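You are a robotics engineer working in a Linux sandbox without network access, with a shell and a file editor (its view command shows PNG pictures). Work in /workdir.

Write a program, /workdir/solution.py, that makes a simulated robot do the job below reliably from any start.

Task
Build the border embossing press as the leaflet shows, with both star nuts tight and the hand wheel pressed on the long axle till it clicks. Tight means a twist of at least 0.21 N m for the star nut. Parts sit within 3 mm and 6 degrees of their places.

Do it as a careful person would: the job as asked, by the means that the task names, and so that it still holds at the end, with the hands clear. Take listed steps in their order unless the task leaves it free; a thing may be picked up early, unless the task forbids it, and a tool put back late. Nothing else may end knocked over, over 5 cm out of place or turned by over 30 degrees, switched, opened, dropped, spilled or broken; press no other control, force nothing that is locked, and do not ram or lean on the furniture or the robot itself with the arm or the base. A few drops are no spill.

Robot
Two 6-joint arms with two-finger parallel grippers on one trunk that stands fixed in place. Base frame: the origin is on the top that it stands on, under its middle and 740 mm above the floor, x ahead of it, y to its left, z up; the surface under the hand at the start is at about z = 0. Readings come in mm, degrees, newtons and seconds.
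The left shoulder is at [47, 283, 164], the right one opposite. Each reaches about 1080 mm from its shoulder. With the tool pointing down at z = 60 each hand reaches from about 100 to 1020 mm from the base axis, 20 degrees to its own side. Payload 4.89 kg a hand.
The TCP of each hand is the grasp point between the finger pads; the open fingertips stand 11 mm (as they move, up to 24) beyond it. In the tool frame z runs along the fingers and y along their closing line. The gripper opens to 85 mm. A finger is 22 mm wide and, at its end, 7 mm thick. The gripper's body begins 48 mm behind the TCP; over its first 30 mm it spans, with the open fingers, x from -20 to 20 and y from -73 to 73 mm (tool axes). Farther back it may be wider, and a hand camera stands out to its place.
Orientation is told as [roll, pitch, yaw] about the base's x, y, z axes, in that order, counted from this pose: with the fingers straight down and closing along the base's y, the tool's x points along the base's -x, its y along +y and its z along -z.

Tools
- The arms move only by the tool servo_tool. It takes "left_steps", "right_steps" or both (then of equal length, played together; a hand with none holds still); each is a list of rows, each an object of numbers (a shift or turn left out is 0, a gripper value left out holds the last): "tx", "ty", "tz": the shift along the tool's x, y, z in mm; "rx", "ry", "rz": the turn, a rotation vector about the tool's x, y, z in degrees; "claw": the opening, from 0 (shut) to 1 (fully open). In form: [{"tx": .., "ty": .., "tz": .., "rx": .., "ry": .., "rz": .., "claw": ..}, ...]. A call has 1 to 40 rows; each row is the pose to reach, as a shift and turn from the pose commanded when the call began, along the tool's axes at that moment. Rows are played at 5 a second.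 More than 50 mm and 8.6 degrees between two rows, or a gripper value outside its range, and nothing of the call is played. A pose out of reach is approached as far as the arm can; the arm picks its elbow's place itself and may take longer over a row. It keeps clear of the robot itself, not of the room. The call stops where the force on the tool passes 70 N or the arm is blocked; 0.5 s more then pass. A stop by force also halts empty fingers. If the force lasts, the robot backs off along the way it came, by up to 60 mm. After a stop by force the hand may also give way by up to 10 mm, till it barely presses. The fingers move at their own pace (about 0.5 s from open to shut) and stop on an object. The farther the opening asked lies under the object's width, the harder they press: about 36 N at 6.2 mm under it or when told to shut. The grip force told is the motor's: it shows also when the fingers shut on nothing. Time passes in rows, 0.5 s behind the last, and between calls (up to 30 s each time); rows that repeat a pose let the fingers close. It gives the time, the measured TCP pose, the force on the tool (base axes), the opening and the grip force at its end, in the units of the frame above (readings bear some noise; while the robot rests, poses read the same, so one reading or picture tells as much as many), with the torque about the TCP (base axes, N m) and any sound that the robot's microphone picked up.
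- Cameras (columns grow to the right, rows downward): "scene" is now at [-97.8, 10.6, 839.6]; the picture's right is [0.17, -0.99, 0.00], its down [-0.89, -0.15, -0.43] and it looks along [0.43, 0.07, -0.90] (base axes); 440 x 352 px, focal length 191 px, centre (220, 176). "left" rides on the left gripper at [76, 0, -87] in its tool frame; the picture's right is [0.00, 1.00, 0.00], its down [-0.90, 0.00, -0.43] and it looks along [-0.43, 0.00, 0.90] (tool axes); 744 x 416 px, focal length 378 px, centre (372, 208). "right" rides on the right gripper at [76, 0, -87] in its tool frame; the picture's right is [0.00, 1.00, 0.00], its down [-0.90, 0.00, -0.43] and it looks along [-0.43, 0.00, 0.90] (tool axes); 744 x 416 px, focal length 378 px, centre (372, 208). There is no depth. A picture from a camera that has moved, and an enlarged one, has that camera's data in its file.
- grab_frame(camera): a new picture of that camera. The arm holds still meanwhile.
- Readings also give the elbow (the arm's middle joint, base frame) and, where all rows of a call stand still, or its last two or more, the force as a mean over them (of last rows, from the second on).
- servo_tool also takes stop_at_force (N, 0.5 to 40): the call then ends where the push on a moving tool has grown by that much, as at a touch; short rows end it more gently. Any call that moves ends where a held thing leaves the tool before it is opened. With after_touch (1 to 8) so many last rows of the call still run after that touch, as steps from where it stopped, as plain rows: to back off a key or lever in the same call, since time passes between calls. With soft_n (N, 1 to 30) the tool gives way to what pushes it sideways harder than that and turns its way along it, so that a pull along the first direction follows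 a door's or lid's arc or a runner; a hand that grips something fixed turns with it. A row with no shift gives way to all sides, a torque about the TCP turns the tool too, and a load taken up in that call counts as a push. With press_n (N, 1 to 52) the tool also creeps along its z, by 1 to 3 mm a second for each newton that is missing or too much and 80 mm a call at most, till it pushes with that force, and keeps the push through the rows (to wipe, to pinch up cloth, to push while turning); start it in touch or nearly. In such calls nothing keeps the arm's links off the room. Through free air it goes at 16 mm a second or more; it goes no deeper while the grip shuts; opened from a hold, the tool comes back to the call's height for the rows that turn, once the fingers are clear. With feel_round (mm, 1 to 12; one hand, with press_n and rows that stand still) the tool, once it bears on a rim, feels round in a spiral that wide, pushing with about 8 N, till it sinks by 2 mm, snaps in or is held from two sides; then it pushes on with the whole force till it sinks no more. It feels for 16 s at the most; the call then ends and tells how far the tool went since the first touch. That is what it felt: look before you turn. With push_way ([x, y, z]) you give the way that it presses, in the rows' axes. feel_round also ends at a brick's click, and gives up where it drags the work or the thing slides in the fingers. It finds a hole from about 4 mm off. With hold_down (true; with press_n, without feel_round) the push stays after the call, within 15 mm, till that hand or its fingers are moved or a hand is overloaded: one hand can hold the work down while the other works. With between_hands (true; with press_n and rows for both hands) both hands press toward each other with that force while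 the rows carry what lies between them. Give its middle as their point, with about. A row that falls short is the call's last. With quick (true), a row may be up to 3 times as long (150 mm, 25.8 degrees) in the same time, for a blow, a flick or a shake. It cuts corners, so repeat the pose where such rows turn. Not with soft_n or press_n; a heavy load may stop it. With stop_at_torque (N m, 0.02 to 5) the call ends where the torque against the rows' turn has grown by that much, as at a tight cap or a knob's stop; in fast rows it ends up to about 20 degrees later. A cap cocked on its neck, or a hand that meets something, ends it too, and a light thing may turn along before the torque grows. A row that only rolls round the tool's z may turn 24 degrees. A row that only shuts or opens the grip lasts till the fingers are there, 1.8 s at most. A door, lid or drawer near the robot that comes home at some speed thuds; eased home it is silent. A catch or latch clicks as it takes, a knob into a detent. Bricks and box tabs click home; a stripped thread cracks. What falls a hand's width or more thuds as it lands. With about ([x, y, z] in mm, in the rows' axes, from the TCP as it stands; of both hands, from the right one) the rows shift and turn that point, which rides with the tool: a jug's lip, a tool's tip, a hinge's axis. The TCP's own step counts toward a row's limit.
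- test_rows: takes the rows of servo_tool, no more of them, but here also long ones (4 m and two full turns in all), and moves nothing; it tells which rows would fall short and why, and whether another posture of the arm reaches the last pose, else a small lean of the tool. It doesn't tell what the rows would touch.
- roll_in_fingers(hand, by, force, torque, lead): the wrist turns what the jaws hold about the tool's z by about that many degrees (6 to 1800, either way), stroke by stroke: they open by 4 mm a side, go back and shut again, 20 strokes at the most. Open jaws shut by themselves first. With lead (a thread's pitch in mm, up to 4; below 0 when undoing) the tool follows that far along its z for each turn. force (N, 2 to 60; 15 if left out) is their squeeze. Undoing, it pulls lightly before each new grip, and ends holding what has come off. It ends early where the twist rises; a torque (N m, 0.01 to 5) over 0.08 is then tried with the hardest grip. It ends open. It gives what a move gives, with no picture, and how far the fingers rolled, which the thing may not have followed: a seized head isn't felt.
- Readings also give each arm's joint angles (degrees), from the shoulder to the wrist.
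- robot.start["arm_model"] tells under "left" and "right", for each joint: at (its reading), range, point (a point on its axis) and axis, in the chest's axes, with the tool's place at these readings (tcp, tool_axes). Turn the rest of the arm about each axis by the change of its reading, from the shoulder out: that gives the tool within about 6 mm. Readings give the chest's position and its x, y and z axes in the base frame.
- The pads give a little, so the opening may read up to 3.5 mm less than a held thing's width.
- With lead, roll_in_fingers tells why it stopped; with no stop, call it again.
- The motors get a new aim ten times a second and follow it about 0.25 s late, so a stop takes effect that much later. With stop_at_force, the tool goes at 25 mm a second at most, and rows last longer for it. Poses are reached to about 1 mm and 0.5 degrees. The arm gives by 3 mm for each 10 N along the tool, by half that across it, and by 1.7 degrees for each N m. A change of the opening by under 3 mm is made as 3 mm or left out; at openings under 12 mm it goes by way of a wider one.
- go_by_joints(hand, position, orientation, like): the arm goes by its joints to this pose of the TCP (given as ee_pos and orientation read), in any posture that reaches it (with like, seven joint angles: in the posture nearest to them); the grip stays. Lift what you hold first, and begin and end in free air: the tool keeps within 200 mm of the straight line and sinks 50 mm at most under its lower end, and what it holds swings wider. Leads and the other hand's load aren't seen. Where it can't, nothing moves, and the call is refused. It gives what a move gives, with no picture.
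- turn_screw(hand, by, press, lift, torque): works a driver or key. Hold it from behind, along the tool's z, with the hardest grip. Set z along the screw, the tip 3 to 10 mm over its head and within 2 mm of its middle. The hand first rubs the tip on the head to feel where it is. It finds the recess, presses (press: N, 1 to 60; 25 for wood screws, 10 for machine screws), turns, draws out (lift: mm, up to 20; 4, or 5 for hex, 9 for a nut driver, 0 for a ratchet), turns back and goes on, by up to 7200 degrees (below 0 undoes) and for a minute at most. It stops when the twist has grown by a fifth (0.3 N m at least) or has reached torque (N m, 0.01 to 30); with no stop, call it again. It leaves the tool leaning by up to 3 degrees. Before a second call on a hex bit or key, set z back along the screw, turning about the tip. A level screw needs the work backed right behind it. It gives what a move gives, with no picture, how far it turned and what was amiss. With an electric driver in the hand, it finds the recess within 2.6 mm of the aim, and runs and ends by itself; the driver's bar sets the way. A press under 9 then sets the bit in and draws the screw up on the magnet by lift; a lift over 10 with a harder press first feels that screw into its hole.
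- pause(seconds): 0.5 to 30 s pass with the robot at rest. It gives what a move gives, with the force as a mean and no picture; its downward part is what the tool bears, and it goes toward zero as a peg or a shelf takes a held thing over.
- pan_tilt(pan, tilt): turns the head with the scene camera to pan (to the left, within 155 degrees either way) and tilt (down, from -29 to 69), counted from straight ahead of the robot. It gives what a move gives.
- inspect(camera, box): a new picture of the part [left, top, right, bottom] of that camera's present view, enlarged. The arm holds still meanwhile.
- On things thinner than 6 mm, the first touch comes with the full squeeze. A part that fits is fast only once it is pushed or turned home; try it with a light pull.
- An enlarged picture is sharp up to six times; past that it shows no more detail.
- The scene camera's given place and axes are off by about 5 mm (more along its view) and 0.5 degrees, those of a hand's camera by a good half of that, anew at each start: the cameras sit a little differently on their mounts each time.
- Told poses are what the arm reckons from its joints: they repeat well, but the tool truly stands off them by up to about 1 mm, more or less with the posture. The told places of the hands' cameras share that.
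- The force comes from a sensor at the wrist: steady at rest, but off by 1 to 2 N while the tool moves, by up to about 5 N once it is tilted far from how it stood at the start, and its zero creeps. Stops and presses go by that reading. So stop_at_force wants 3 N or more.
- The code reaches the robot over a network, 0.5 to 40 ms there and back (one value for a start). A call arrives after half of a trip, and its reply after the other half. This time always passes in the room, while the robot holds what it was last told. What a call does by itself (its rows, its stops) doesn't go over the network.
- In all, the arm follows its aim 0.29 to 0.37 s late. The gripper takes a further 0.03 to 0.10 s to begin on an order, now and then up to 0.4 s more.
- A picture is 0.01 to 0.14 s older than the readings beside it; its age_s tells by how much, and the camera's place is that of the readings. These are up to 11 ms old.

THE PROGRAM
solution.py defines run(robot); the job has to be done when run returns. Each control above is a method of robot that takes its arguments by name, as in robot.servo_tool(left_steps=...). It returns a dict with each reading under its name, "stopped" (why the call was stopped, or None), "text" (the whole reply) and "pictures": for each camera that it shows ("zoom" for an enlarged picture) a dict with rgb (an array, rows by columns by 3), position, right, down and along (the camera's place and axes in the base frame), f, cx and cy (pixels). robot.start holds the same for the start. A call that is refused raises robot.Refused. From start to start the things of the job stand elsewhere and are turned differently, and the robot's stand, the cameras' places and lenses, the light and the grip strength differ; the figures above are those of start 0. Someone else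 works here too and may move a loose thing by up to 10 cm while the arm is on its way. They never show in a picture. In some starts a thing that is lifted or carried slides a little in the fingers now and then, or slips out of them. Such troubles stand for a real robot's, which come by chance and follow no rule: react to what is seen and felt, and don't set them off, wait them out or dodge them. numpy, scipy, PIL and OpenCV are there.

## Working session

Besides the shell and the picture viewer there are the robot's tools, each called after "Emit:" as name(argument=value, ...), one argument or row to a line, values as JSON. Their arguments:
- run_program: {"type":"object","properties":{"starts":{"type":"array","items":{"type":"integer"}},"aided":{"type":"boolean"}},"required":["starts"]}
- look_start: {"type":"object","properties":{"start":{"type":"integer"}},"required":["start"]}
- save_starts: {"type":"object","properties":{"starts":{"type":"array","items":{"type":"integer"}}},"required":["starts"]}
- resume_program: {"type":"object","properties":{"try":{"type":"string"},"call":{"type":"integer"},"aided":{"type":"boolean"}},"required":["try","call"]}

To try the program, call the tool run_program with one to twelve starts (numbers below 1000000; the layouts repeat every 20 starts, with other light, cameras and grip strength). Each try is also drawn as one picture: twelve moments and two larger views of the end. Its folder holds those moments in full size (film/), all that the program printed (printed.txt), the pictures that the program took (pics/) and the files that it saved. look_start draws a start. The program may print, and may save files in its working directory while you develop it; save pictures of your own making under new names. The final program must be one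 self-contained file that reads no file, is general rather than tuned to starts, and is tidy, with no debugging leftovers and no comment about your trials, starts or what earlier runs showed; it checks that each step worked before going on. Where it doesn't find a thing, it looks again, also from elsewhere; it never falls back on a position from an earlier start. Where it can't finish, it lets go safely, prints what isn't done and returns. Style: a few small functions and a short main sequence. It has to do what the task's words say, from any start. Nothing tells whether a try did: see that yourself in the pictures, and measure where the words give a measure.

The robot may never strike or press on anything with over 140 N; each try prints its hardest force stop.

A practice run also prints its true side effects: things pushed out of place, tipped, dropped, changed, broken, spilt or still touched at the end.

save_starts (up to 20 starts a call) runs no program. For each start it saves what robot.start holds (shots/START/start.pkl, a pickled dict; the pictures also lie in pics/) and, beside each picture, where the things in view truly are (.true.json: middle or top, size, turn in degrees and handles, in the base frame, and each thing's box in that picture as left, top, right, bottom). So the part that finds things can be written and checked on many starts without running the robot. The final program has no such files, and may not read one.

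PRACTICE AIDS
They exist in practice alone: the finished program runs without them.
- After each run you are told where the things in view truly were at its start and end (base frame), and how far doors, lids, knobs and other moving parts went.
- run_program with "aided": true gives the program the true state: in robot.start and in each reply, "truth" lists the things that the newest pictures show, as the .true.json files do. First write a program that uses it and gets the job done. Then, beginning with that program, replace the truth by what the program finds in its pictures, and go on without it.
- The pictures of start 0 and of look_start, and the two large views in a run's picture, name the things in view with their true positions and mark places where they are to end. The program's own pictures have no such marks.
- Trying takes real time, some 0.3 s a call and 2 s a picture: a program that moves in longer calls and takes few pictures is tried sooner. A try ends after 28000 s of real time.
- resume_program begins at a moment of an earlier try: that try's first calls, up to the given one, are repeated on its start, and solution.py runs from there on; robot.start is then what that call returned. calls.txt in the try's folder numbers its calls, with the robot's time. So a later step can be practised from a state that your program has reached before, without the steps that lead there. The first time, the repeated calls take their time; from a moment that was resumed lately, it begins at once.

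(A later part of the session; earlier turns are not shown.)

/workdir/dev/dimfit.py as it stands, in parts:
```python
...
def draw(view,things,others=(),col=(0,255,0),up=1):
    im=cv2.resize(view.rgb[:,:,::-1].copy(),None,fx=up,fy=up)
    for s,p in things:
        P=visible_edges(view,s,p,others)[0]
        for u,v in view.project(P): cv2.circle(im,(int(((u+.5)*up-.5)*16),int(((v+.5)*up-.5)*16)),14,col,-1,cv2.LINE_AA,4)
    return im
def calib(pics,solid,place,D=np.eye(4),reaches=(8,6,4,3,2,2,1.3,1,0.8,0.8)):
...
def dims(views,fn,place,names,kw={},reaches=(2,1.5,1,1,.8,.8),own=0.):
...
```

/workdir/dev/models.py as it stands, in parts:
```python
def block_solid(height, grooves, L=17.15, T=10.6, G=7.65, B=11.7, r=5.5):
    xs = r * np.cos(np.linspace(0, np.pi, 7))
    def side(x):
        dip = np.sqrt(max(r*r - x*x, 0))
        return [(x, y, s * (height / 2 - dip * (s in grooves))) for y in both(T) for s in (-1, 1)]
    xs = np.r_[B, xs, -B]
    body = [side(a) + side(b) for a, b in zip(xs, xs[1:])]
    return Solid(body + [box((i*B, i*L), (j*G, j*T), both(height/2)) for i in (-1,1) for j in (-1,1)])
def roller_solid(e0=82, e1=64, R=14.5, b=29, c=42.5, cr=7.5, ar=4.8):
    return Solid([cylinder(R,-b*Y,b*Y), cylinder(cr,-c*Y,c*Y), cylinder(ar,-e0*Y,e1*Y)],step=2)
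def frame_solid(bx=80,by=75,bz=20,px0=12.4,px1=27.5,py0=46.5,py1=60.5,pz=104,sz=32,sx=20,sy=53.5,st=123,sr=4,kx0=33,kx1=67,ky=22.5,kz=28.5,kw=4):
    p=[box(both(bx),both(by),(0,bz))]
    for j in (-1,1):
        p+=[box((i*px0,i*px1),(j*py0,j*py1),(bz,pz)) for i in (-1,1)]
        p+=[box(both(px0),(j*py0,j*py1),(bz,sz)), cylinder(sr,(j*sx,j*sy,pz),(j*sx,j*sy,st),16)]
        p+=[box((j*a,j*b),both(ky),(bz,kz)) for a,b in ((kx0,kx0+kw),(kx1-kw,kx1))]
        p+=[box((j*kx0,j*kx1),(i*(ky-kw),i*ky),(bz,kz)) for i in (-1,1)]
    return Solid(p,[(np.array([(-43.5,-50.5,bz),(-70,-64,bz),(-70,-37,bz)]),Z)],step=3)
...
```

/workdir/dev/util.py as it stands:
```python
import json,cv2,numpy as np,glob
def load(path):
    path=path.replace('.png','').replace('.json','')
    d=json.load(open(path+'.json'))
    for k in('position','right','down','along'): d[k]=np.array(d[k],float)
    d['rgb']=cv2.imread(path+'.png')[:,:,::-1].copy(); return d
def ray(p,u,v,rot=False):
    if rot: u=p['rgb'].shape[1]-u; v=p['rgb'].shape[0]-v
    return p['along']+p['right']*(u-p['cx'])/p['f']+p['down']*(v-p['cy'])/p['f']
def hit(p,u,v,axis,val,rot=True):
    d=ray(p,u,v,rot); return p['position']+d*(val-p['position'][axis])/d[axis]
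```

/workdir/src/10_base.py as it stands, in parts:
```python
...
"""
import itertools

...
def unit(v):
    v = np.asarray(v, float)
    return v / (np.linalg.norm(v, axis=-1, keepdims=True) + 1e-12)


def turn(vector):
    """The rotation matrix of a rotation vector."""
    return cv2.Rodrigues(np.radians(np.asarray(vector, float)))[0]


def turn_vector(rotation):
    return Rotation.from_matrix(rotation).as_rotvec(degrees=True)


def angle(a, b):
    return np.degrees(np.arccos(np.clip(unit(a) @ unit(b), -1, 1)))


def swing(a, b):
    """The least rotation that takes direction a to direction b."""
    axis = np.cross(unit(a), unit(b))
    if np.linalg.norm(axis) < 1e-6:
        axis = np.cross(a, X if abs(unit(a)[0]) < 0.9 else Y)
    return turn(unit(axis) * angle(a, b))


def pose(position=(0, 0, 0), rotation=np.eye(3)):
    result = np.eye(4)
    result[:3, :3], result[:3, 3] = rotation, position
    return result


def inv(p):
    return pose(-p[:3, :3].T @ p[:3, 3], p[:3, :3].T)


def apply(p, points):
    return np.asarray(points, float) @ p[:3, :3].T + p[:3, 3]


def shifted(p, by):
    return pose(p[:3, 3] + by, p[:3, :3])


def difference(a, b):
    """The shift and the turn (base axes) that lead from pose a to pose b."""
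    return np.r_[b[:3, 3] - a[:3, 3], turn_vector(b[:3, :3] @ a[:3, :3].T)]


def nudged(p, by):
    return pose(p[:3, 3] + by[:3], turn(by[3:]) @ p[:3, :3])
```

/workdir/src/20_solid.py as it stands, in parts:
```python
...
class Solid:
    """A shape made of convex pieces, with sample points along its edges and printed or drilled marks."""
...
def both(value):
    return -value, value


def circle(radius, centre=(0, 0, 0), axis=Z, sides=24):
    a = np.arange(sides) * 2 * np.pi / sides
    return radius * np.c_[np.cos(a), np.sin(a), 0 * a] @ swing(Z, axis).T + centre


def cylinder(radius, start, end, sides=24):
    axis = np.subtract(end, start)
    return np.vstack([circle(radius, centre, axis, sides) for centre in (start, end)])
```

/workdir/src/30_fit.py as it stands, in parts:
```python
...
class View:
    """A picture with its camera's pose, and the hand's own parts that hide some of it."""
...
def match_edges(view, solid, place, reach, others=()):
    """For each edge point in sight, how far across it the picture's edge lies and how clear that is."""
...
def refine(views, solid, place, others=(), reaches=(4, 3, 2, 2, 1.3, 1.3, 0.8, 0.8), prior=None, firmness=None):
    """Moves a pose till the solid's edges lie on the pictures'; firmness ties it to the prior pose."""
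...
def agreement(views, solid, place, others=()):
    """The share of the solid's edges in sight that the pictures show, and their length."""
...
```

View /workdir/view/a.png

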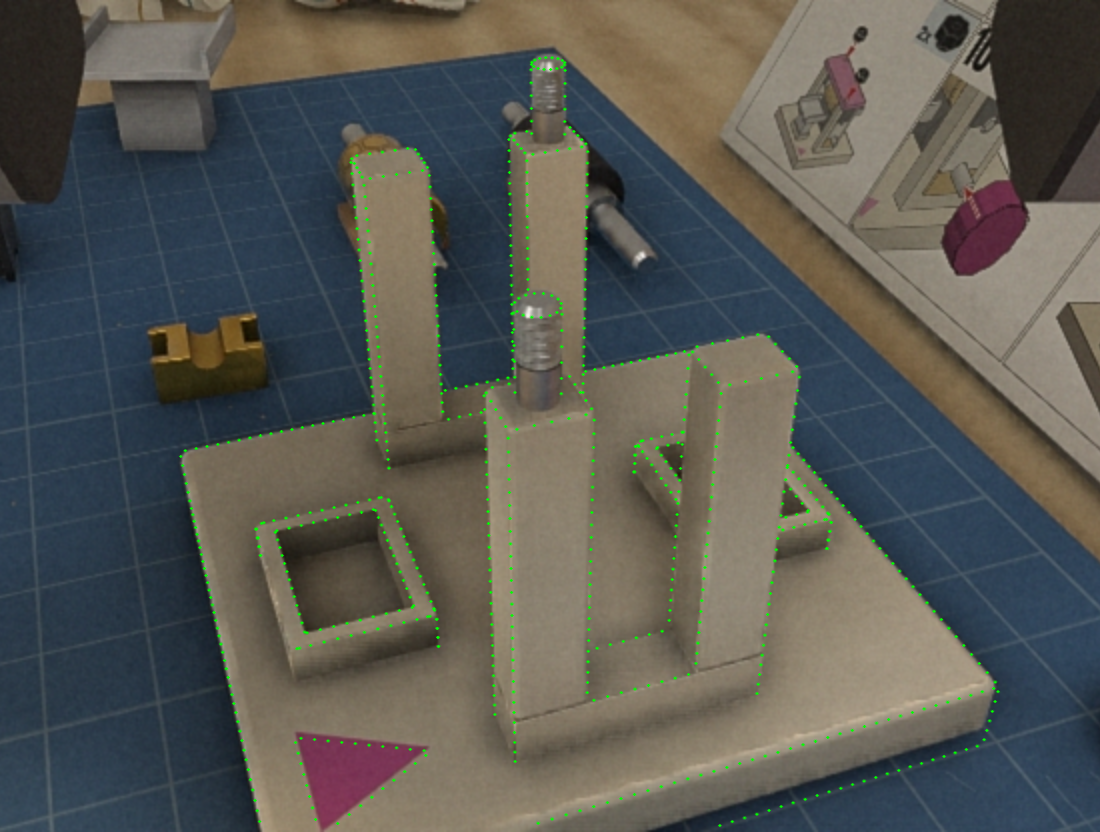

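```bash
cd /workdir; python3 - <<'E'
import json
print([(json.load(open(f'shots/{s}/pics/000_left.json'))['f'],json.load(open(f'shots/{s}/pics/000_right.json'))['f'],json.load(open(f'shots/{s}/pics/000_scene.json'))['f']) for s in range(8)])
E
cat > dev/t2.py <<'E'
exec(open('dev/dimfit.py').read())
class V2(View):
    k=np.zeros(2)
    def project(s,points):
        l=apply(inv(s.camera),points); n=l[...,:2]/np.maximum(l[...,2:],1); r2=np.sum(n*n,-1,keepdims=True)
        return s.centre+s.focal*n*(1+V2.k[0]+V2.k[1]*r2)
def calib2(pics,things,D=np.eye(4),reaches=(8,6,4,3,2,2,1.3,1,1,0.8,0.8,.8),free=(1,1)):
    views=[V2(p) for p in pics]; places=[p for s,p in things]; n=len(things); V2.k=np.zeros(2)
    for reach in reaches:
        A=[];b=[]
        for v in views:
            v.camera=v.told@D
            for i,(s,_) in enumerate(things):
                P,m,miss,cl,w=match_edges(v,s,places[i],reach)
                if not len(P): continue
                w=np.sqrt(w*cl**2/(1+(3*miss/reach)**2)); ax=v.camera[:3,:3]; l=apply(inv(v.camera),P); mc=m@ax
                O=np.zeros((len(P),n,6)); O[:,i]=np.c_[m,np.radians(np.cross(P-places[i][:3,3],m))]
                rad=np.sum(mc[:,:2]*l[:,:2],1); r2=np.sum(l[:,:2]**2,1)/l[:,2]**2
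                A.append(np.c_[O.reshape(len(P),-1),-mc,-np.radians(np.cross(P-v.eye,m))@ax,rad*.01*free[0],rad*r2*.01*free[1]]*w[:,None]); b.append(miss*w)
        A=np.vstack(A+[np.eye(6*n+8)*.3]); b=np.concatenate(b+[np.zeros(6*n+8)])
        x=np.linalg.lstsq(A,b,rcond=None)[0]; places=[nudged(p,x[6*i:6*i+6]) for i,p in enumerate(places)]; x=x[6*n:]; D=D@pose(x[:3],turn(x[3:6])); V2.k=V2.k+x[6:]*.01*free
    print('k',V2.k.round(4),'D',D[:3,3].round(2),turn_vector(D[:3,:3]).round(2),[(p[:3,3].round(2),turn_vector(p[:3,:3]).round(2)) for p in places],'rms',np.sqrt(np.mean(b**2)).round(3))
    print([[round(float(agreement([v],s,p)[0]),2) for v in views] for (s,_),p in zip(things,places)])
    return places,D,views
if __name__=='__main__':
  P='runs/006_start0/pics/'
  pics=[load(P+f'{i:03d}_zoom') for i in (6,10,15,20,24,29,34)]
  wide=[load(P+f'{i:03d}_right') for i in (5,9,14,19,23,28,33,39,44,52)]
  kw=dict(bx=80,by=75,bz=16,px0=12.2,px1=27.9,py0=46.4,py1=60,pz=102,sz=30,sx=20,sy=53.1,st=121.5,kx0=33.7,kx1=66.4,kz=27.5)
  s=frame_solid(**kw); board=Solid([box(both(165),both(390),(-8.5,0))],step=6)
  for free in [(0,0),(1,0),(1,1)]:
    pl,D,views=calib2(pics+wide,[(s,pose((355,50,8.5))),(board,pose((335,50,8.5)))],free=np.array(free))
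  names='bx by px0 px1 py0 py1 pz sz sx sy st sr kx0 kx1 ky kz kw bz'.split()
  s,p2=dims(views[:7],frame_solid,pl[0],names,kw,own=1)
E
time python3 dev/t2.py
```

```text
[(377.6, 377.6, 191.2), (377.6, 377.6, 181.4), (377.6, 377.6, 200.6), (377.6, 377.6, 209.6), (377.6, 377.6, 198.9), (377.6, 377.6, 167.8), (377.6, 377.6, 198.2), (377.6, 377.6, 218.7)]
k [0. 0.] D [-0.63 -0.7   0.36] [0.03 0.13 0.1 ] [(array([355.47,  50.6 ,   9.23]), array([ 0.12, -0.  , -0.07])), (array([335.72,  49.93,   8.59]), array([ 0.13,  0.04, -0.03]))] rms 0.192
[[0.85, 0.86, 0.84, 0.76, 0.75, 0.62, 0.66, 0.87, 0.86, 0.86, 0.74, 0.77, 0.7, 0.67, 0.59, 0.5, 0.0], [0.0, 0.74, 0.81, 0.78, 0.83, 0.88, 0.75, 0.79, 0.71, 0.75, 0.68, 0.77, 0.75, 0.79, 0.71, 0.9, 0.62]]
k [-0.002  0.   ] D [-0.64 -0.54  0.99] [0.05 0.13 0.09] [(array([355.47,  50.6 ,   9.25]), array([ 0.12,  0.  , -0.07])), (array([335.78,  49.99,   8.68]), array([ 0.12,  0.08, -0.02]))] rms 0.191
[[0.85, 0.86, 0.84, 0.76, 0.75, 0.62, 0.67, 0.87, 0.85, 0.85, 0.73, 0.76, 0.69, 0.68, 0.56, 0.49, 0.0], [0.0, 0.72, 0.81, 0.79, 0.84, 0.87, 0.77, 0.8, 0.69, 0.75, 0.65, 0.79, 0.73, 0.82, 0.72, 0.92, 0.68]]
k [-0.0017 -0.0006] D [-0.63 -0.58  0.94] [0.05 0.13 0.1 ] [(array([355.47,  50.6 ,   9.24]), array([ 0.12,  0.  , -0.07])), (array([335.78,  49.99,   8.7 ]), array([ 0.11,  0.09, -0.03]))] rms 0.192
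[[0.85, 0.86, 0.83, 0.76, 0.75, 0.62, 0.67, 0.87, 0.86, 0.85, 0.73, 0.76, 0.7, 0.67, 0.57, 0.45, 0.0], [0.0, 0.75, 0.8, 0.79, 0.84, 0.87, 0.75, 0.79, 0.7, 0.74, 0.68, 0.77, 0.74, 0.81, 0.72, 0.93, 0.68]]
frame_solid {'bx': 80.14, 'by': 75.09, 'px0': 12.18, 'px1': 27.93, 'py0': 46.39, 'py1': 59.99, 'pz': 98.71, 'sz': 26.4, 'sx': 20.09, 'sy': 53.15, 'st': 118.1, 'sr': 4.06, 'kx0': 33.7, 'kx1': 66.59, 'ky': 22.55, 'kz': 24.17, 'kw': 4.05, 'bz': 12.8} at [355.53  50.62  12.19] [ 0.13 -0.03 -0.05] agree [np.float64(0.89), np.float64(0.87), np.float64(0.9), np.float64(0.82), np.float64(0.83), np.float64(0.8), np.float64(0.76)]
real	0m9.348s
user	0m13.402s
sys	0m0.472s
```

```bash
cd /workdir; cat > dev/t3.py <<'E'
exec(open('dev/dimfit.py').read())
P='runs/006_start0/pics/'; Q='runs/004_start0/pics/'
kw=dict(bx=80,by=75,bz=16,px0=12.15,px1=27.95,py0=46.35,py1=60.0,pz=102,sz=29.8,sx=20.1,sy=53.15,st=121.5,kx0=33.7,kx1=66.5,kz=27.5)
s=frame_solid(**kw)
pl,DR,_=calib([load(P+f'{i:03d}_zoom') for i in (6,10,15,20,24,29,34)],s,pose((355,50,9))); print(pl[:3,3],DR[:3,3],turn_vector(DR[:3,:3]))
pl,DL,_=calib([load(Q+f'{i:03d}_zoom') for i in (4,8,11,14)],s,pose((355,50,9))); print(pl[:3,3],DL[:3,3],turn_vector(DL[:3,:3]))
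R=lambda *a:[View(load(P+f'{i:03d}_zoom'),DR) for i in a]
R4=lambda *a:[View(load(Q+f'{i:03d}_zoom'),DR) for i in a]
L=lambda *a:[View(load(Q+f'{i:03d}_zoom'),DL) for i in a]
yaw=lambda p,a:pose(p,turn(Z*a))
ims=[]
def go(views,fn,place,names,kw={},show=0):
    import inspect
    place=refine(views,fn(**kw),place); s,p=dims(views,fn,place,names.split(),kw,own=1); ims.append(draw(views[show],[(s,p[show])])[::-1,::-1])
def brass(L=17.15,T=10.6,G=7.65,B=11.7,r=5.5,h=16): return block_solid(h,(1,),L,T,G,B,r)
def white(L=17.15,T=10.6,G=7.65,B=11.7,r=5.5,h=30): return block_solid(h,(1,-1),L,T,G,B,r)
go(L(22,28),brass,yaw((290,185,17),-3),'L T G B r')
go(R(48,56)+R4(41),white,yaw((283,-160,24),71),'L T G B r')
go(R(45,53,61,72),tray_solid,yaw((330,-286,34.25),96),'lx ly top lip floor under fx fy',dict(floor=17,under=13.5),show=2)
go(R(40,57,75)+R4(46),plate_solid,yaw((440,-175,21),0),'lx ly h hx hy hr')
def wheel(R=24,h=11,hr=5): return Solid([cylinder(R,-h*Y,h*Y,24)],[(circle(hr,h*Y,Y),Y)],step=2)
go(R(46,54,63,73),wheel,yaw((251,-294,32.5),0),'R h hr',show=2)
go(R(41,47,55,64,74),nut_solid,yaw((416,-289,17),0),'R hub z hr',dict(hub=7),show=3)
go(L(18),roller_solid,yaw((440,265,23.5),0),'e0 e1 b c cr ar',dict(b=28.5,c=42.3))
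def pat(e=64,b=28.5,c=42.3,cr=7.5,ar=4.8,R=14.5): return roller_solid(e,e,R,b,c,cr,ar)
go(L(18),pat,yaw((370,265,23.5),0),'b c cr ar R')
ims.append(ims[0]*0)
cv2.imwrite('view/a.png',cv2.resize(np.vstack([np.hstack(ims[i:i+3]) for i in (0,3,6)]),None,fx=.66,fy=.66,interpolation=cv2.INTER_AREA))
E
python3 dev/t3.py | sed 's/np.float64//g'
```

```text
[355.47743619  50.56740073   9.34510919] [-0.49627732 -0.09977918  0.21231987] [0.12276287 0.10204791 0.16231595]
[354.80303269  50.31388095   9.99834943] [-0.91672002  0.8211143   2.83714651] [0.15056943 0.12466528 0.27020657]
brass {'L': 16.94, 'T': 10.47, 'G': 7.5, 'B': 11.54, 'r': 5.37} at [290.07 184.69  17.48] [-0.68  0.14 -3.1 ] agree [(0.97), (0.97)]
white {'L': 16.99, 'T': 10.52, 'G': 7.58, 'B': 11.53, 'r': 5.37} at [ 283.5  -159.52   23.68] [-1.200e-01 -3.000e-02  7.119e+01] agree [(0.98), (0.98), (0.95)]
tray_solid {'lx': 30.07, 'ly': 29.03, 'top': 25.09, 'lip': 2.66, 'floor': 16.95, 'under': 13.42, 'fx': 11.97, 'fy': 17.79} at [ 330.36 -286.11   34.11] [-3.00e-02 -2.00e-02  9.59e+01] agree [(0.99), (0.93), (0.89), (0.9)]
plate_solid {'lx': 29.17, 'ly': 66.36, 'h': 4.0, 'hx': 20.13, 'hy': 53.24, 'hr': 4.72} at [ 440.88 -174.91   20.59] [-0.1  -0.08 -0.17] agree [(0.99), (0.98), (0.96), (0.9)]
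wheel {'R': 23.83, 'h': 10.56, 'hr': 5.13} at [ 250.7  -294.3    32.12] [-0.57  1.43 -0.53] agree [(0.84), (0.81), (0.58), (0.58)]
nut_solid {'R': 13.69, 'hub': 8.62, 'z': -2.87, 'hr': 4.31} at [ 416.48 -289.47   16.71] [-0.92  0.74 -0.18] agree [(0.65), (0.57), (0.57), (0.69), (0.74)]
roller_solid {'e0': 80.44, 'e1': 62.66, 'b': 27.64, 'c': 41.61, 'cr': 7.9, 'ar': 4.49} at [439.92 265.45  26.89] [ 0.43 10.5   0.22] agree [(0.88)]
pat {'b': 28.28, 'c': 42.7, 'cr': 7.61, 'ar': 4.52, 'R': 14.57} at [369.34 265.62  21.14] [ 0.61 -4.03 -0.14] agree [(0.82)]
```

View /workdir/view/a.png

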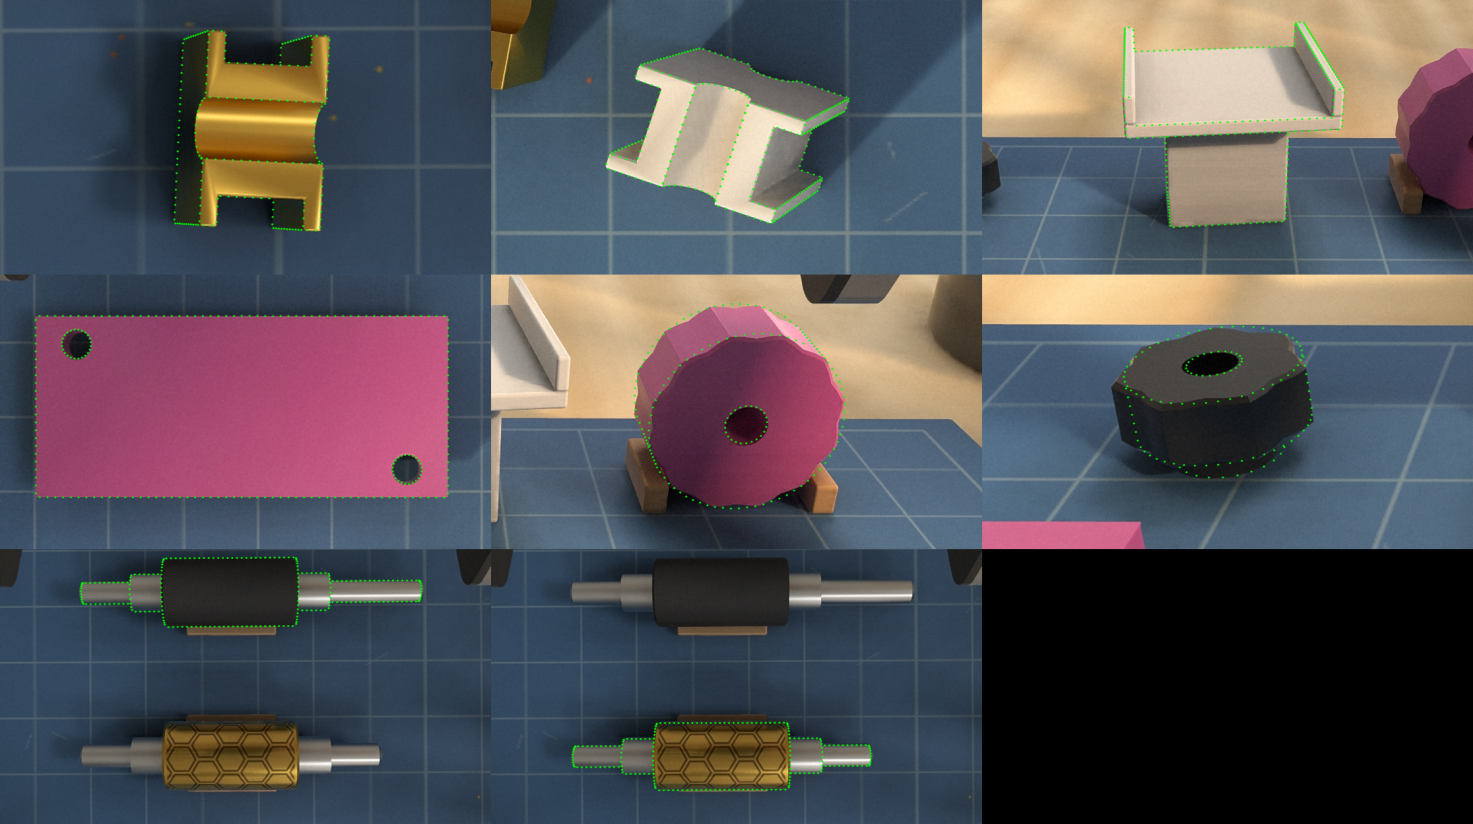

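```bash
cd /workdir; cat > dev/t4.py <<'E'
exec(open('dev/dimfit.py').read())
P='runs/006_start0/pics/'
DR=pose([-0.496,-0.1,0.21],turn([.123,.102,.162]))
R=lambda *a:[View(load(P+f'{i:03d}_zoom'),DR) for i in a]
def lobed(lobes,outer,inner,mid,z0,z1,rot=np.eye(3)):
    a=np.arange(4*lobes)*np.pi/2/lobes; r=np.tile([outer,mid,inner,mid],lobes); ring=np.c_[r*np.cos(a),r*np.sin(a)]
    out=[]
    for k in range(lobes):
        pts=np.vstack([ring[np.arange(4*k-2,4*k+3)%len(ring)],[0,0]]); out.append(np.array([(*p,z) for p in pts for z in (z0,z1)])@rot.T)
    return out
def nut(o=14.4,i=13.0,m=13.8,hub=8.6,z=-3,hr=4.3,h=8): return Solid(lobed(7,o,i,m,z,h)+[cylinder(hub,-h*Z,z*Z)],[(circle(hr,k*h*Z),k*Z) for k in (-1,1)])
ims=[]
views=R(41,47,55,64,74); s=nut()
c=[refine(views,s,pose((416.4,-289.4,16.8),turn(Z*a))) for a in range(0,51,8)]; p=max(c,key=lambda p:agreement(views,s,p)[0])
s,pl=dims(views,nut,p,'o i m hub z hr h'.split(),own=1); ims+=[draw(views[k],[(s,pl[k])]) for k in (0,3,4)]
views=R(46,54,63,73)
for n in (12,14):
  def wheel(o=24.3,i=23.2,m=23.8,h=11,hr=5.1): return Solid(lobed(n,o,i,m,-h,h,swing(Z,Y)),[(circle(hr,h*Y,Y),Y)],step=2)
  s=wheel(); c=[refine(views,s,pose((251,-294,32.5),turn(Y*a))) for a in range(0,30,5)]; p=max(c,key=lambda p:agreement(views,s,p)[0])
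  s,pl=dims(views,wheel,p,'o i m h hr'.split(),own=1)
  if n==12: ims+=[draw(views[k],[(s,pl[k])]) for k in (0,2,3)]
ims=[i[::-1,::-1][:,110:634] for i in ims]
cv2.imwrite('view/a.png',cv2.resize(np.vstack([np.hstack(ims[i:i+3]) for i in (0,3)]),None,fx=.8,fy=.8,interpolation=cv2.INTER_AREA))
E
python3 dev/t4.py | sed 's/np.float64//g'
```

```text
nut {'o': 15.02, 'i': 12.86, 'm': 13.87, 'hub': 8.43, 'z': -2.4, 'hr': 4.32, 'h': 7.95} at [ 416.68 -289.2    16.5 ] [ 0.34 -0.53 25.89] agree [(0.85), (0.95), (0.95), (0.85), (0.87)]
wheel {'o': 24.14, 'i': 22.62, 'm': 23.26, 'h': 10.64, 'hr': 5.15} at [ 250.79 -294.38   31.96] [ -0.55 -12.22  -0.46] agree [(0.88), (0.87), (0.88), (0.74)]
wheel {'o': 24.38, 'i': 23.23, 'm': 22.82, 'h': 10.67, 'hr': 5.31} at [ 250.95 -294.38   31.74] [-0.66 24.08 -0.6 ] agree [(0.77), (0.74), (0.54), (0.58)]
```

View /workdir/view/a.png

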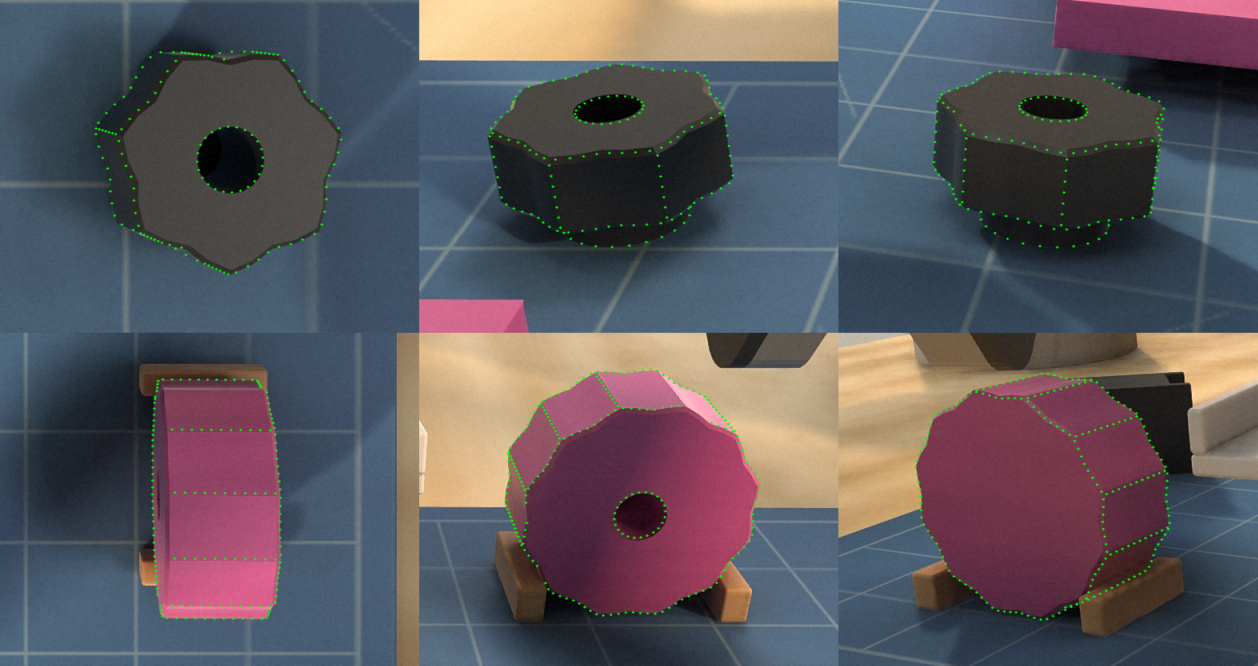

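```bash
cd /workdir; cat > src/25_parts.py <<'E'
def star(points, outer, inner, half_heights, axis=Z):
    tips, dips = circle(outer, sides=points), circle(inner, sides=2 * points)[1::2]
    return [np.array([p + z * Z for p in (0 * Z, dips[k - 1], tips[k], dips[k]) for z in half_heights])
            @ swing(Z, axis).T for k in range(points)]


def block_shape(height, grooved):
    """A bearing block: four flanges, and a half bore in the top (1) or bottom (-1) faces named."""
    def section(x):
        dip = np.sqrt(max(5.4 ** 2 - x ** 2, 0))
        return [(x, y, s * (height / 2 - dip * (s in grooved))) for y in both(10.5) for s in both(1)]

    xs = np.r_[11.55, 5.4 * np.cos(np.linspace(0, np.pi, 6)), -11.55]
    flanges = [box((11.55 * i, 17 * i), (7.5 * j, 10.5 * j), both(height / 2)) for i in both(1) for j in both(1)]
    return Solid([section(a) + section(b) for a, b in zip(xs, xs[1:])] + flanges)


def roller_shape(right_axle):
    return Solid([cylinder(14.5, -28.1 * Y, 28.1 * Y), cylinder(7.9, -42.3 * Y, 42.3 * Y),
                  cylinder(4.7, -right_axle * Y, 64 * Y)], step=2)


def frame_shape():
    pieces = [box(both(80), both(75), (0, 16))]
    for j in both(1):
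        wall, stud = (46.35 * j, 60 * j), j * STUD
        pieces += [box((12.15 * i, 27.95 * i), wall, (16, 102)) for i in both(1)]
        pieces += [box(both(12.15), wall, (16, 30)), cylinder(4, stud + 102 * Z, stud + 121.7 * Z, 16)]
        pieces += [box((a * j, (a + 4) * j), both(22.5), (16, 27.5)) for a in (33.65, 62.5)]
        pieces += [box((33.65 * j, 66.5 * j), (18.5 * i, 22.5 * i), (16, 27.5)) for i in both(1)]
    return Solid(pieces, [(np.array([(-43.6, -50.6, 16), (-70, -64, 16), (-70, -37.2, 16)]), Z)], step=3)


def tray_shape():
    lips = [box(both(30), (26.35 * j, 29 * j), (17, 25.15)) for j in both(1)]
    return Solid([box(both(30), both(29), (13.45, 17)), box(both(12), both(17.85), (-25.15, 13.45))] + lips, step=2)


def plate_shape():
    holes = [(circle(4.7, j * STUD + 4 * k * Z), k * Z) for j in both(1) for k in both(1)]
    return Solid([box(both(29), both(66.1), both(4))], holes, step=2.5)


def nut_shape():
    return Solid(star(7, 15, 12.9, (-2.5, 8)) + [cylinder(8.5, -8 * Z, -2.5 * Z)],
                 [(circle(4.3, 8 * k * Z), k * Z) for k in both(1)])


def wheel_shape():
    return Solid(star(12, 24.15, 22.6, both(10.7), Y), [(circle(5.15, 10.7 * Y, Y), Y)], step=2)


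def turns(axis, count):
    return [turn(axis * 360 * k / count) for k in range(count)]


class Kind:
    """A sort of part, described in the way round that it sits in the press."""

    def __init__(self, name, colour, solid, alike, grips, spin=None):
        self.name, self.colour, self.solid = name, colour, solid
        self.alike = [pose(rotation=r) for r in alike]  # the turns that leave it looking the same
        self.grips = grips                              # (closing line, middle, width)
        self.spin = spin                                # the axis about which its turn in the press is free


STUD = np.array([20.05, 53.15, 0])
BLOCK_GRIPS = [(Y, 0 * Z, 21), (X, 0 * Z, 34)]
HALF_TURN, EITHER_WAY_UP = turns(Z, 2), [a @ b for a in turns(Z, 2) for b in turns(X, 2)]
BRASS = Kind("brass block", "yellow", block_shape(16, [1]), HALF_TURN, BLOCK_GRIPS + [(Z, 0 * Z, 16)])
WHITE = Kind("white block", "pale", block_shape(30, [1, -1]), EITHER_WAY_UP, BLOCK_GRIPS + [(Z, 0 * Z, 30)])
BLACK = Kind("black block", "dark", block_shape(26, [-1]), HALF_TURN, BLOCK_GRIPS + [(Z, 0 * Z, 26)])
RUBBER = Kind("rubber roller", "dark", roller_shape(82), turns(Y, 24), [(X, 0 * Z, 29)], Y)
PATTERN = Kind("pattern roller", "yellow", roller_shape(64), [a @ b for a in HALF_TURN for b in turns(Y, 24)],
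               [(X, 0 * Z, 29)], Y)
TRAY = Kind("feed tray", "pale", tray_shape(), HALF_TURN, [(Y, 19 * Z, 58), (X, 15 * Z, 60), (X, -6 * Z, 24),
                                                           (Y, -6 * Z, 36)])
PLATE = Kind("top plate", "pink", plate_shape(), HALF_TURN, [(X, 0 * Z, 58)])
NUT = Kind("star nut", "dark", nut_shape(), turns(Z, 7), [(X, 0.75 * X + 3 * Z, 28.5), (Y, 3 * Z, 29.2)], Z)
WHEEL = Kind("hand wheel", "pink", wheel_shape(), turns(Y, 12), [(turn(15 * Y) @ X, 0 * Z, 46.7), (Y, 0 * Z, 22)], Y)
FRAME = frame_shape()
BOARD_TOP = 9
BOARD = Solid([box(both(165), both(390), (-BOARD_TOP, 0))], step=8)
LEAFLET = Solid([[(x, y, z) for x, z in ((-96.5, 0), (96.5, 0), (0, 265)) for y in both(210)]], step=8)


E
cat > src/40_arm.py <<'E'
# ---------------------------------------------------------------- the arms

TOOL_DOWN = np.diag([-1.0, 1, -1])
CAMERA = pose((76, 0, -87), np.column_stack([Y, turn(-25.5 * Y) @ -X, turn(-25.5 * Y) @ Z]))
FULL_GAP = 85


def fingertip(gap):
    """How far the fingertips stand beyond the TCP."""
    return np.interp(gap, (0, 21, 35, 51, 68, 85), (24, 23.3, 22, 19.5, 15.8, 11))


def hand_pieces(gap):
    tip, pieces = fingertip(gap), []
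    for j in both(1):
        y = j * (gap / 2 + np.array([0, 7, 14, 31]))
        pieces += [box(both(11), y[:2], (tip - 37.5, tip)), box(both(8), y[1:3], (tip - 40, tip - 6))]
        pieces.append(np.vstack([box(both(15), y[[0, 2]], [tip - 38]), box(both(15), y[[0, 3]], [tip - 47]),
                                 box(both(18), (7 * j, 70 * j), (-95, -68))]))
    return pieces + [box(both(16), both(20), (-95, -49)), cylinder(39, -142 * Z, -97 * Z, 12),
                     box((-54, -30), both(17), (-120, -85)), box((66, 97), both(13), (-117, -84))]


@functools.cache
def hand_shape(gap):
    return Solid(hand_pieces(gap), step=5)


@functools.cache
def finger_shape(gap):
    """The fingers as the hand's camera sees them, with a margin."""
    return Solid([piece + 0.8 * np.sign(piece - piece.mean(axis=0)) for piece in hand_pieces(gap)[:6]])


def tool_axes(pointing, yaw):
    return swing(-Z, pointing) @ turn(yaw * Z) @ TOOL_DOWN


class Arm:
    """One arm with its gripper and camera."""

    def __init__(self, robot, side):
        self.robot, self.side = robot, side
        self.foot = np.add(robot.start["arm_model"][side]["point"][0], robot.start["chest position"])
        self.sign = np.sign(self.foot[1])
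        self.mount = np.eye(4)  # how the camera truly sits, relative to where it is told to be
        self.read(robot.start)

    def read(self, reply):
        angles = reply[self.side + "_orientation"]
        self.pose = pose(reply[self.side + "_ee_pos"],
                         Rotation.from_euler("xyz", angles, degrees=True).as_matrix() @ TOOL_DOWN)
        self.gap = reply[self.side + "_finger_gap"]
        self.force = np.array(reply[self.side + "_force"])
        self.torque = np.array(reply[self.side + "_ft_torque"])
        self.stopped, self.text = reply["stopped"], reply["text"]

    def posture(self, tool):
        """The arm's heading, the last joint's angle and points on the wrist for a pose of the tool."""
        pointing = tool[:3, 2]
        wrist = tool[:3, 3] - 242 * pointing
        dx, dy = (wrist - self.foot)[:2]
        heading = np.arctan2(dy, dx) + self.sign * np.arcsin(min(1, 134 / np.hypot(dx, dy)))
        sideways = np.array([-np.sin(heading), np.cos(heading), 0])
        outward = unit(np.cross(pointing, sideways))
        twist = np.arctan2(np.cross(outward, tool[:3, 0]) @ pointing, -outward @ tool[:3, 0])
        knee = wrist - 100 * outward
        points = [wrist + 70 * pointing, wrist, wrist - 25 * pointing, wrist + 20 * outward, knee,
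                  knee + 65 * self.sign * sideways, knee + 130 * self.sign * sideways]
        return np.degrees(heading), np.degrees(twist), np.array(points)

    def yaw(self, tool):
        """The tool's yaw, counted so that it doesn't jump within the last joint's range."""
        flat = swing(tool[:3, 2], -Z) @ tool[:3, :3] @ TOOL_DOWN
        heading, twist, _ = self.posture(tool)
        return heading + twist + (np.degrees(np.arctan2(flat[1, 0], flat[0, 0])) - heading - twist + 180) % 360 - 180

    def line(self, start, end, step=40):
        """Poses along the straight way between two poses, close enough together to be rows."""
        yaws = self.yaw(start), self.yaw(end)
        shift = end[:3, 3] - start[:3, 3]
        count = int(max(np.linalg.norm(shift) / step, np.hypot(angle(start[:3, 2], end[:3, 2]) * 1.3,
                                                               yaws[1] - yaws[0]) / 7) - 1e-6) + 1
        return [pose(start[:3, 3] + t * shift, tool_axes((1 - t) * start[:3, 2] + t * end[:3, 2],
                                                         (1 - t) * yaws[0] + t * yaws[1]))
                for t in np.arange(1, count + 1) / count]

    def rows(self, poses, gap=None):
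        back = inv(self.pose)
        steps = [np.r_[p[:3, 3], turn_vector(p[:3, :3])] for p in (back @ q for q in poses)]
        claw = {} if gap is None else {"claw": float(np.clip(gap / FULL_GAP, 0, 1))}
        return {self.side + "_steps": [dict(zip(("tx", "ty", "tz", "rx", "ry", "rz"), map(float, step)), **claw)
                                       for step in steps]}

    def play(self, poses, gap=None, **options):
        """Moves through the poses; tells whether it got to the end without a stop."""
        for i in range(0, len(poses), 40):
            self.read(self.robot.servo_tool(**self.rows(poses[i:i + 40], gap), **options))
            if self.stopped:
                return False
        return True

    def reaches(self, poses):
        keep = np.unique(np.linspace(len(poses) - 1, 0, min(len(poses), 30)).round().astype(int))
        return "fall short" not in self.robot.test_rows(**self.rows([poses[i] for i in keep]))["text"]

    def view(self, middle=None, half=None):
        """A picture from the hand's camera; enlarged to about half mm around a point if one is given."""
        hand = [(finger_shape(round(self.gap)), self.pose)]
        if middle is None:
            return View(self.robot.grab_frame(camera=self.side)["pictures"][self.side], self.mount, hand)
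        whole = self.robot.start["pictures"][self.side]
        size = np.array(whole["rgb"].shape[1::-1])
        local = apply(inv(self.pose @ CAMERA @ self.mount), middle)
        extent = size / 2 * np.clip(whole["f"] * half / local[2] / (size[1] / 2), 1 / 6, 1)
        pixel = np.clip(whole["f"] * local[:2] / local[2] + (whole["cx"], whole["cy"]), extent, size - extent)
        region = [int(v) for v in np.r_[pixel - extent, pixel + extent].round()]
        return View(self.robot.inspect(camera=self.side, box=region)["pictures"]["zoom"], self.mount, hand)


def looking(target, distance, slant, yaw):
    """The tool pose whose camera faces the target from that distance, so many degrees off the vertical."""
    rotation = turn(yaw * Z) @ turn((25.5 - slant) * Y) @ TOOL_DOWN
    return pose(target - rotation @ (CAMERA[:3, 3] + distance * CAMERA[:3, 2]), rotation)


E
sed -i 's/^import itertools/import functools\nimport itertools/' src/10_base.py
cat > dev/build.sh <<'E'
#!/bin/bash
# build.sh [extra files]: concatenates the sources (and an experiment) into solution.py
cd /workdir; cat src/*.py "$@" > solution.py; python3 -m py_compile solution.py && wc -l solution.py
E
chmod +x dev/build.sh
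cat > dev/x_collect.py <<'E'
import pickle
def run(robot):
    L,R=Arm(robot,'left'),Arm(robot,'right'); truth={}; out={'survey':[],'frame':[],'close':[]}
    def go(a,p):
        a.play(a.line(a.pose,p)+[p]); 
        if np.abs(difference(a.pose,p)).max()>1: a.play(a.line(a.pose,p)+[p])
        e=difference(a.pose,p)
        if np.abs(e).max()>3: print('short',a.side,p[:3,3].round(),e.round())
    def keep(a,v): return dict(side=a.side,tool=a.pose,gap=a.gap,pic=dict(rgb=v.rgb,position=v.told[:3,3],right=v.told[:3,0],down=v.told[:3,1],along=v.told[:3,2],f=v.focal,cx=v.centre[0]+.5,cy=v.centre[1]+.5))
    def note():
        for t in robot.pause(seconds=0.5).get('truth',[]):
            if 'size' in t: truth[t['name'],tuple(np.round(np.array(t['centre'])/8))]=t
    park=lambda a:pose((420,a.sign*480,340),TOOL_DOWN)
    go(R,park(R))
    for a,ys in ((L,(640,380,120)),(R,(-400,-140))):
        for y in ys:
            go(a,looking(np.array([370,y,0]),450,0,0)); out['survey'].append(keep(a,a.view())); note()
        go(a,park(a))
    F=[t for t in truth.values() if t['name']=='press frame'][0]['centre']; F=np.array(F,float)
    for a in (L,R):
        for slant,yaw in ((0,0),(35,75),(35,-75)):
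            go(a,looking(F,320,slant,yaw)); out['frame'].append(keep(a,a.view(F,100))); note()
        go(a,park(a))
        for t in sorted(truth.values(),key=lambda t:t['centre'][1]):
            c=np.array(t['centre'],float)
            if not any(k in t['name'] for k in ('block','nut','tray')) or (c[1]>F[1])!=(a is L): continue
            if t['tilt']==0 and t['foot_top_z'][0]>5: continue
            vs=[]
            for yaw in (-60,60,0,120,-120):
                p=looking(c,290,25.5,yaw)
                if np.hypot(*(c-a.foot)[:2])<260: p=looking(c,290,10,yaw*.3+90*a.sign*np.sign(yaw)*0); p=shifted(p,[90,yaw,0])
                if len(vs)<2 and (p[0,3]<F[0]+195 or abs(c[1]-F[1])>330) and a.reaches(a.line(a.pose,p)):
                    go(a,p); vs.append(keep(a,a.view(c,max(t['size'])*.6+25)))
            out['close'].append((t,vs)); go(a,park(a))
    out['truth']=list(truth.values()); pickle.dump(out,open('data.pkl','wb'))
E
dev/build.sh dev/x_collect.py
```

```text
535 solution.py
```

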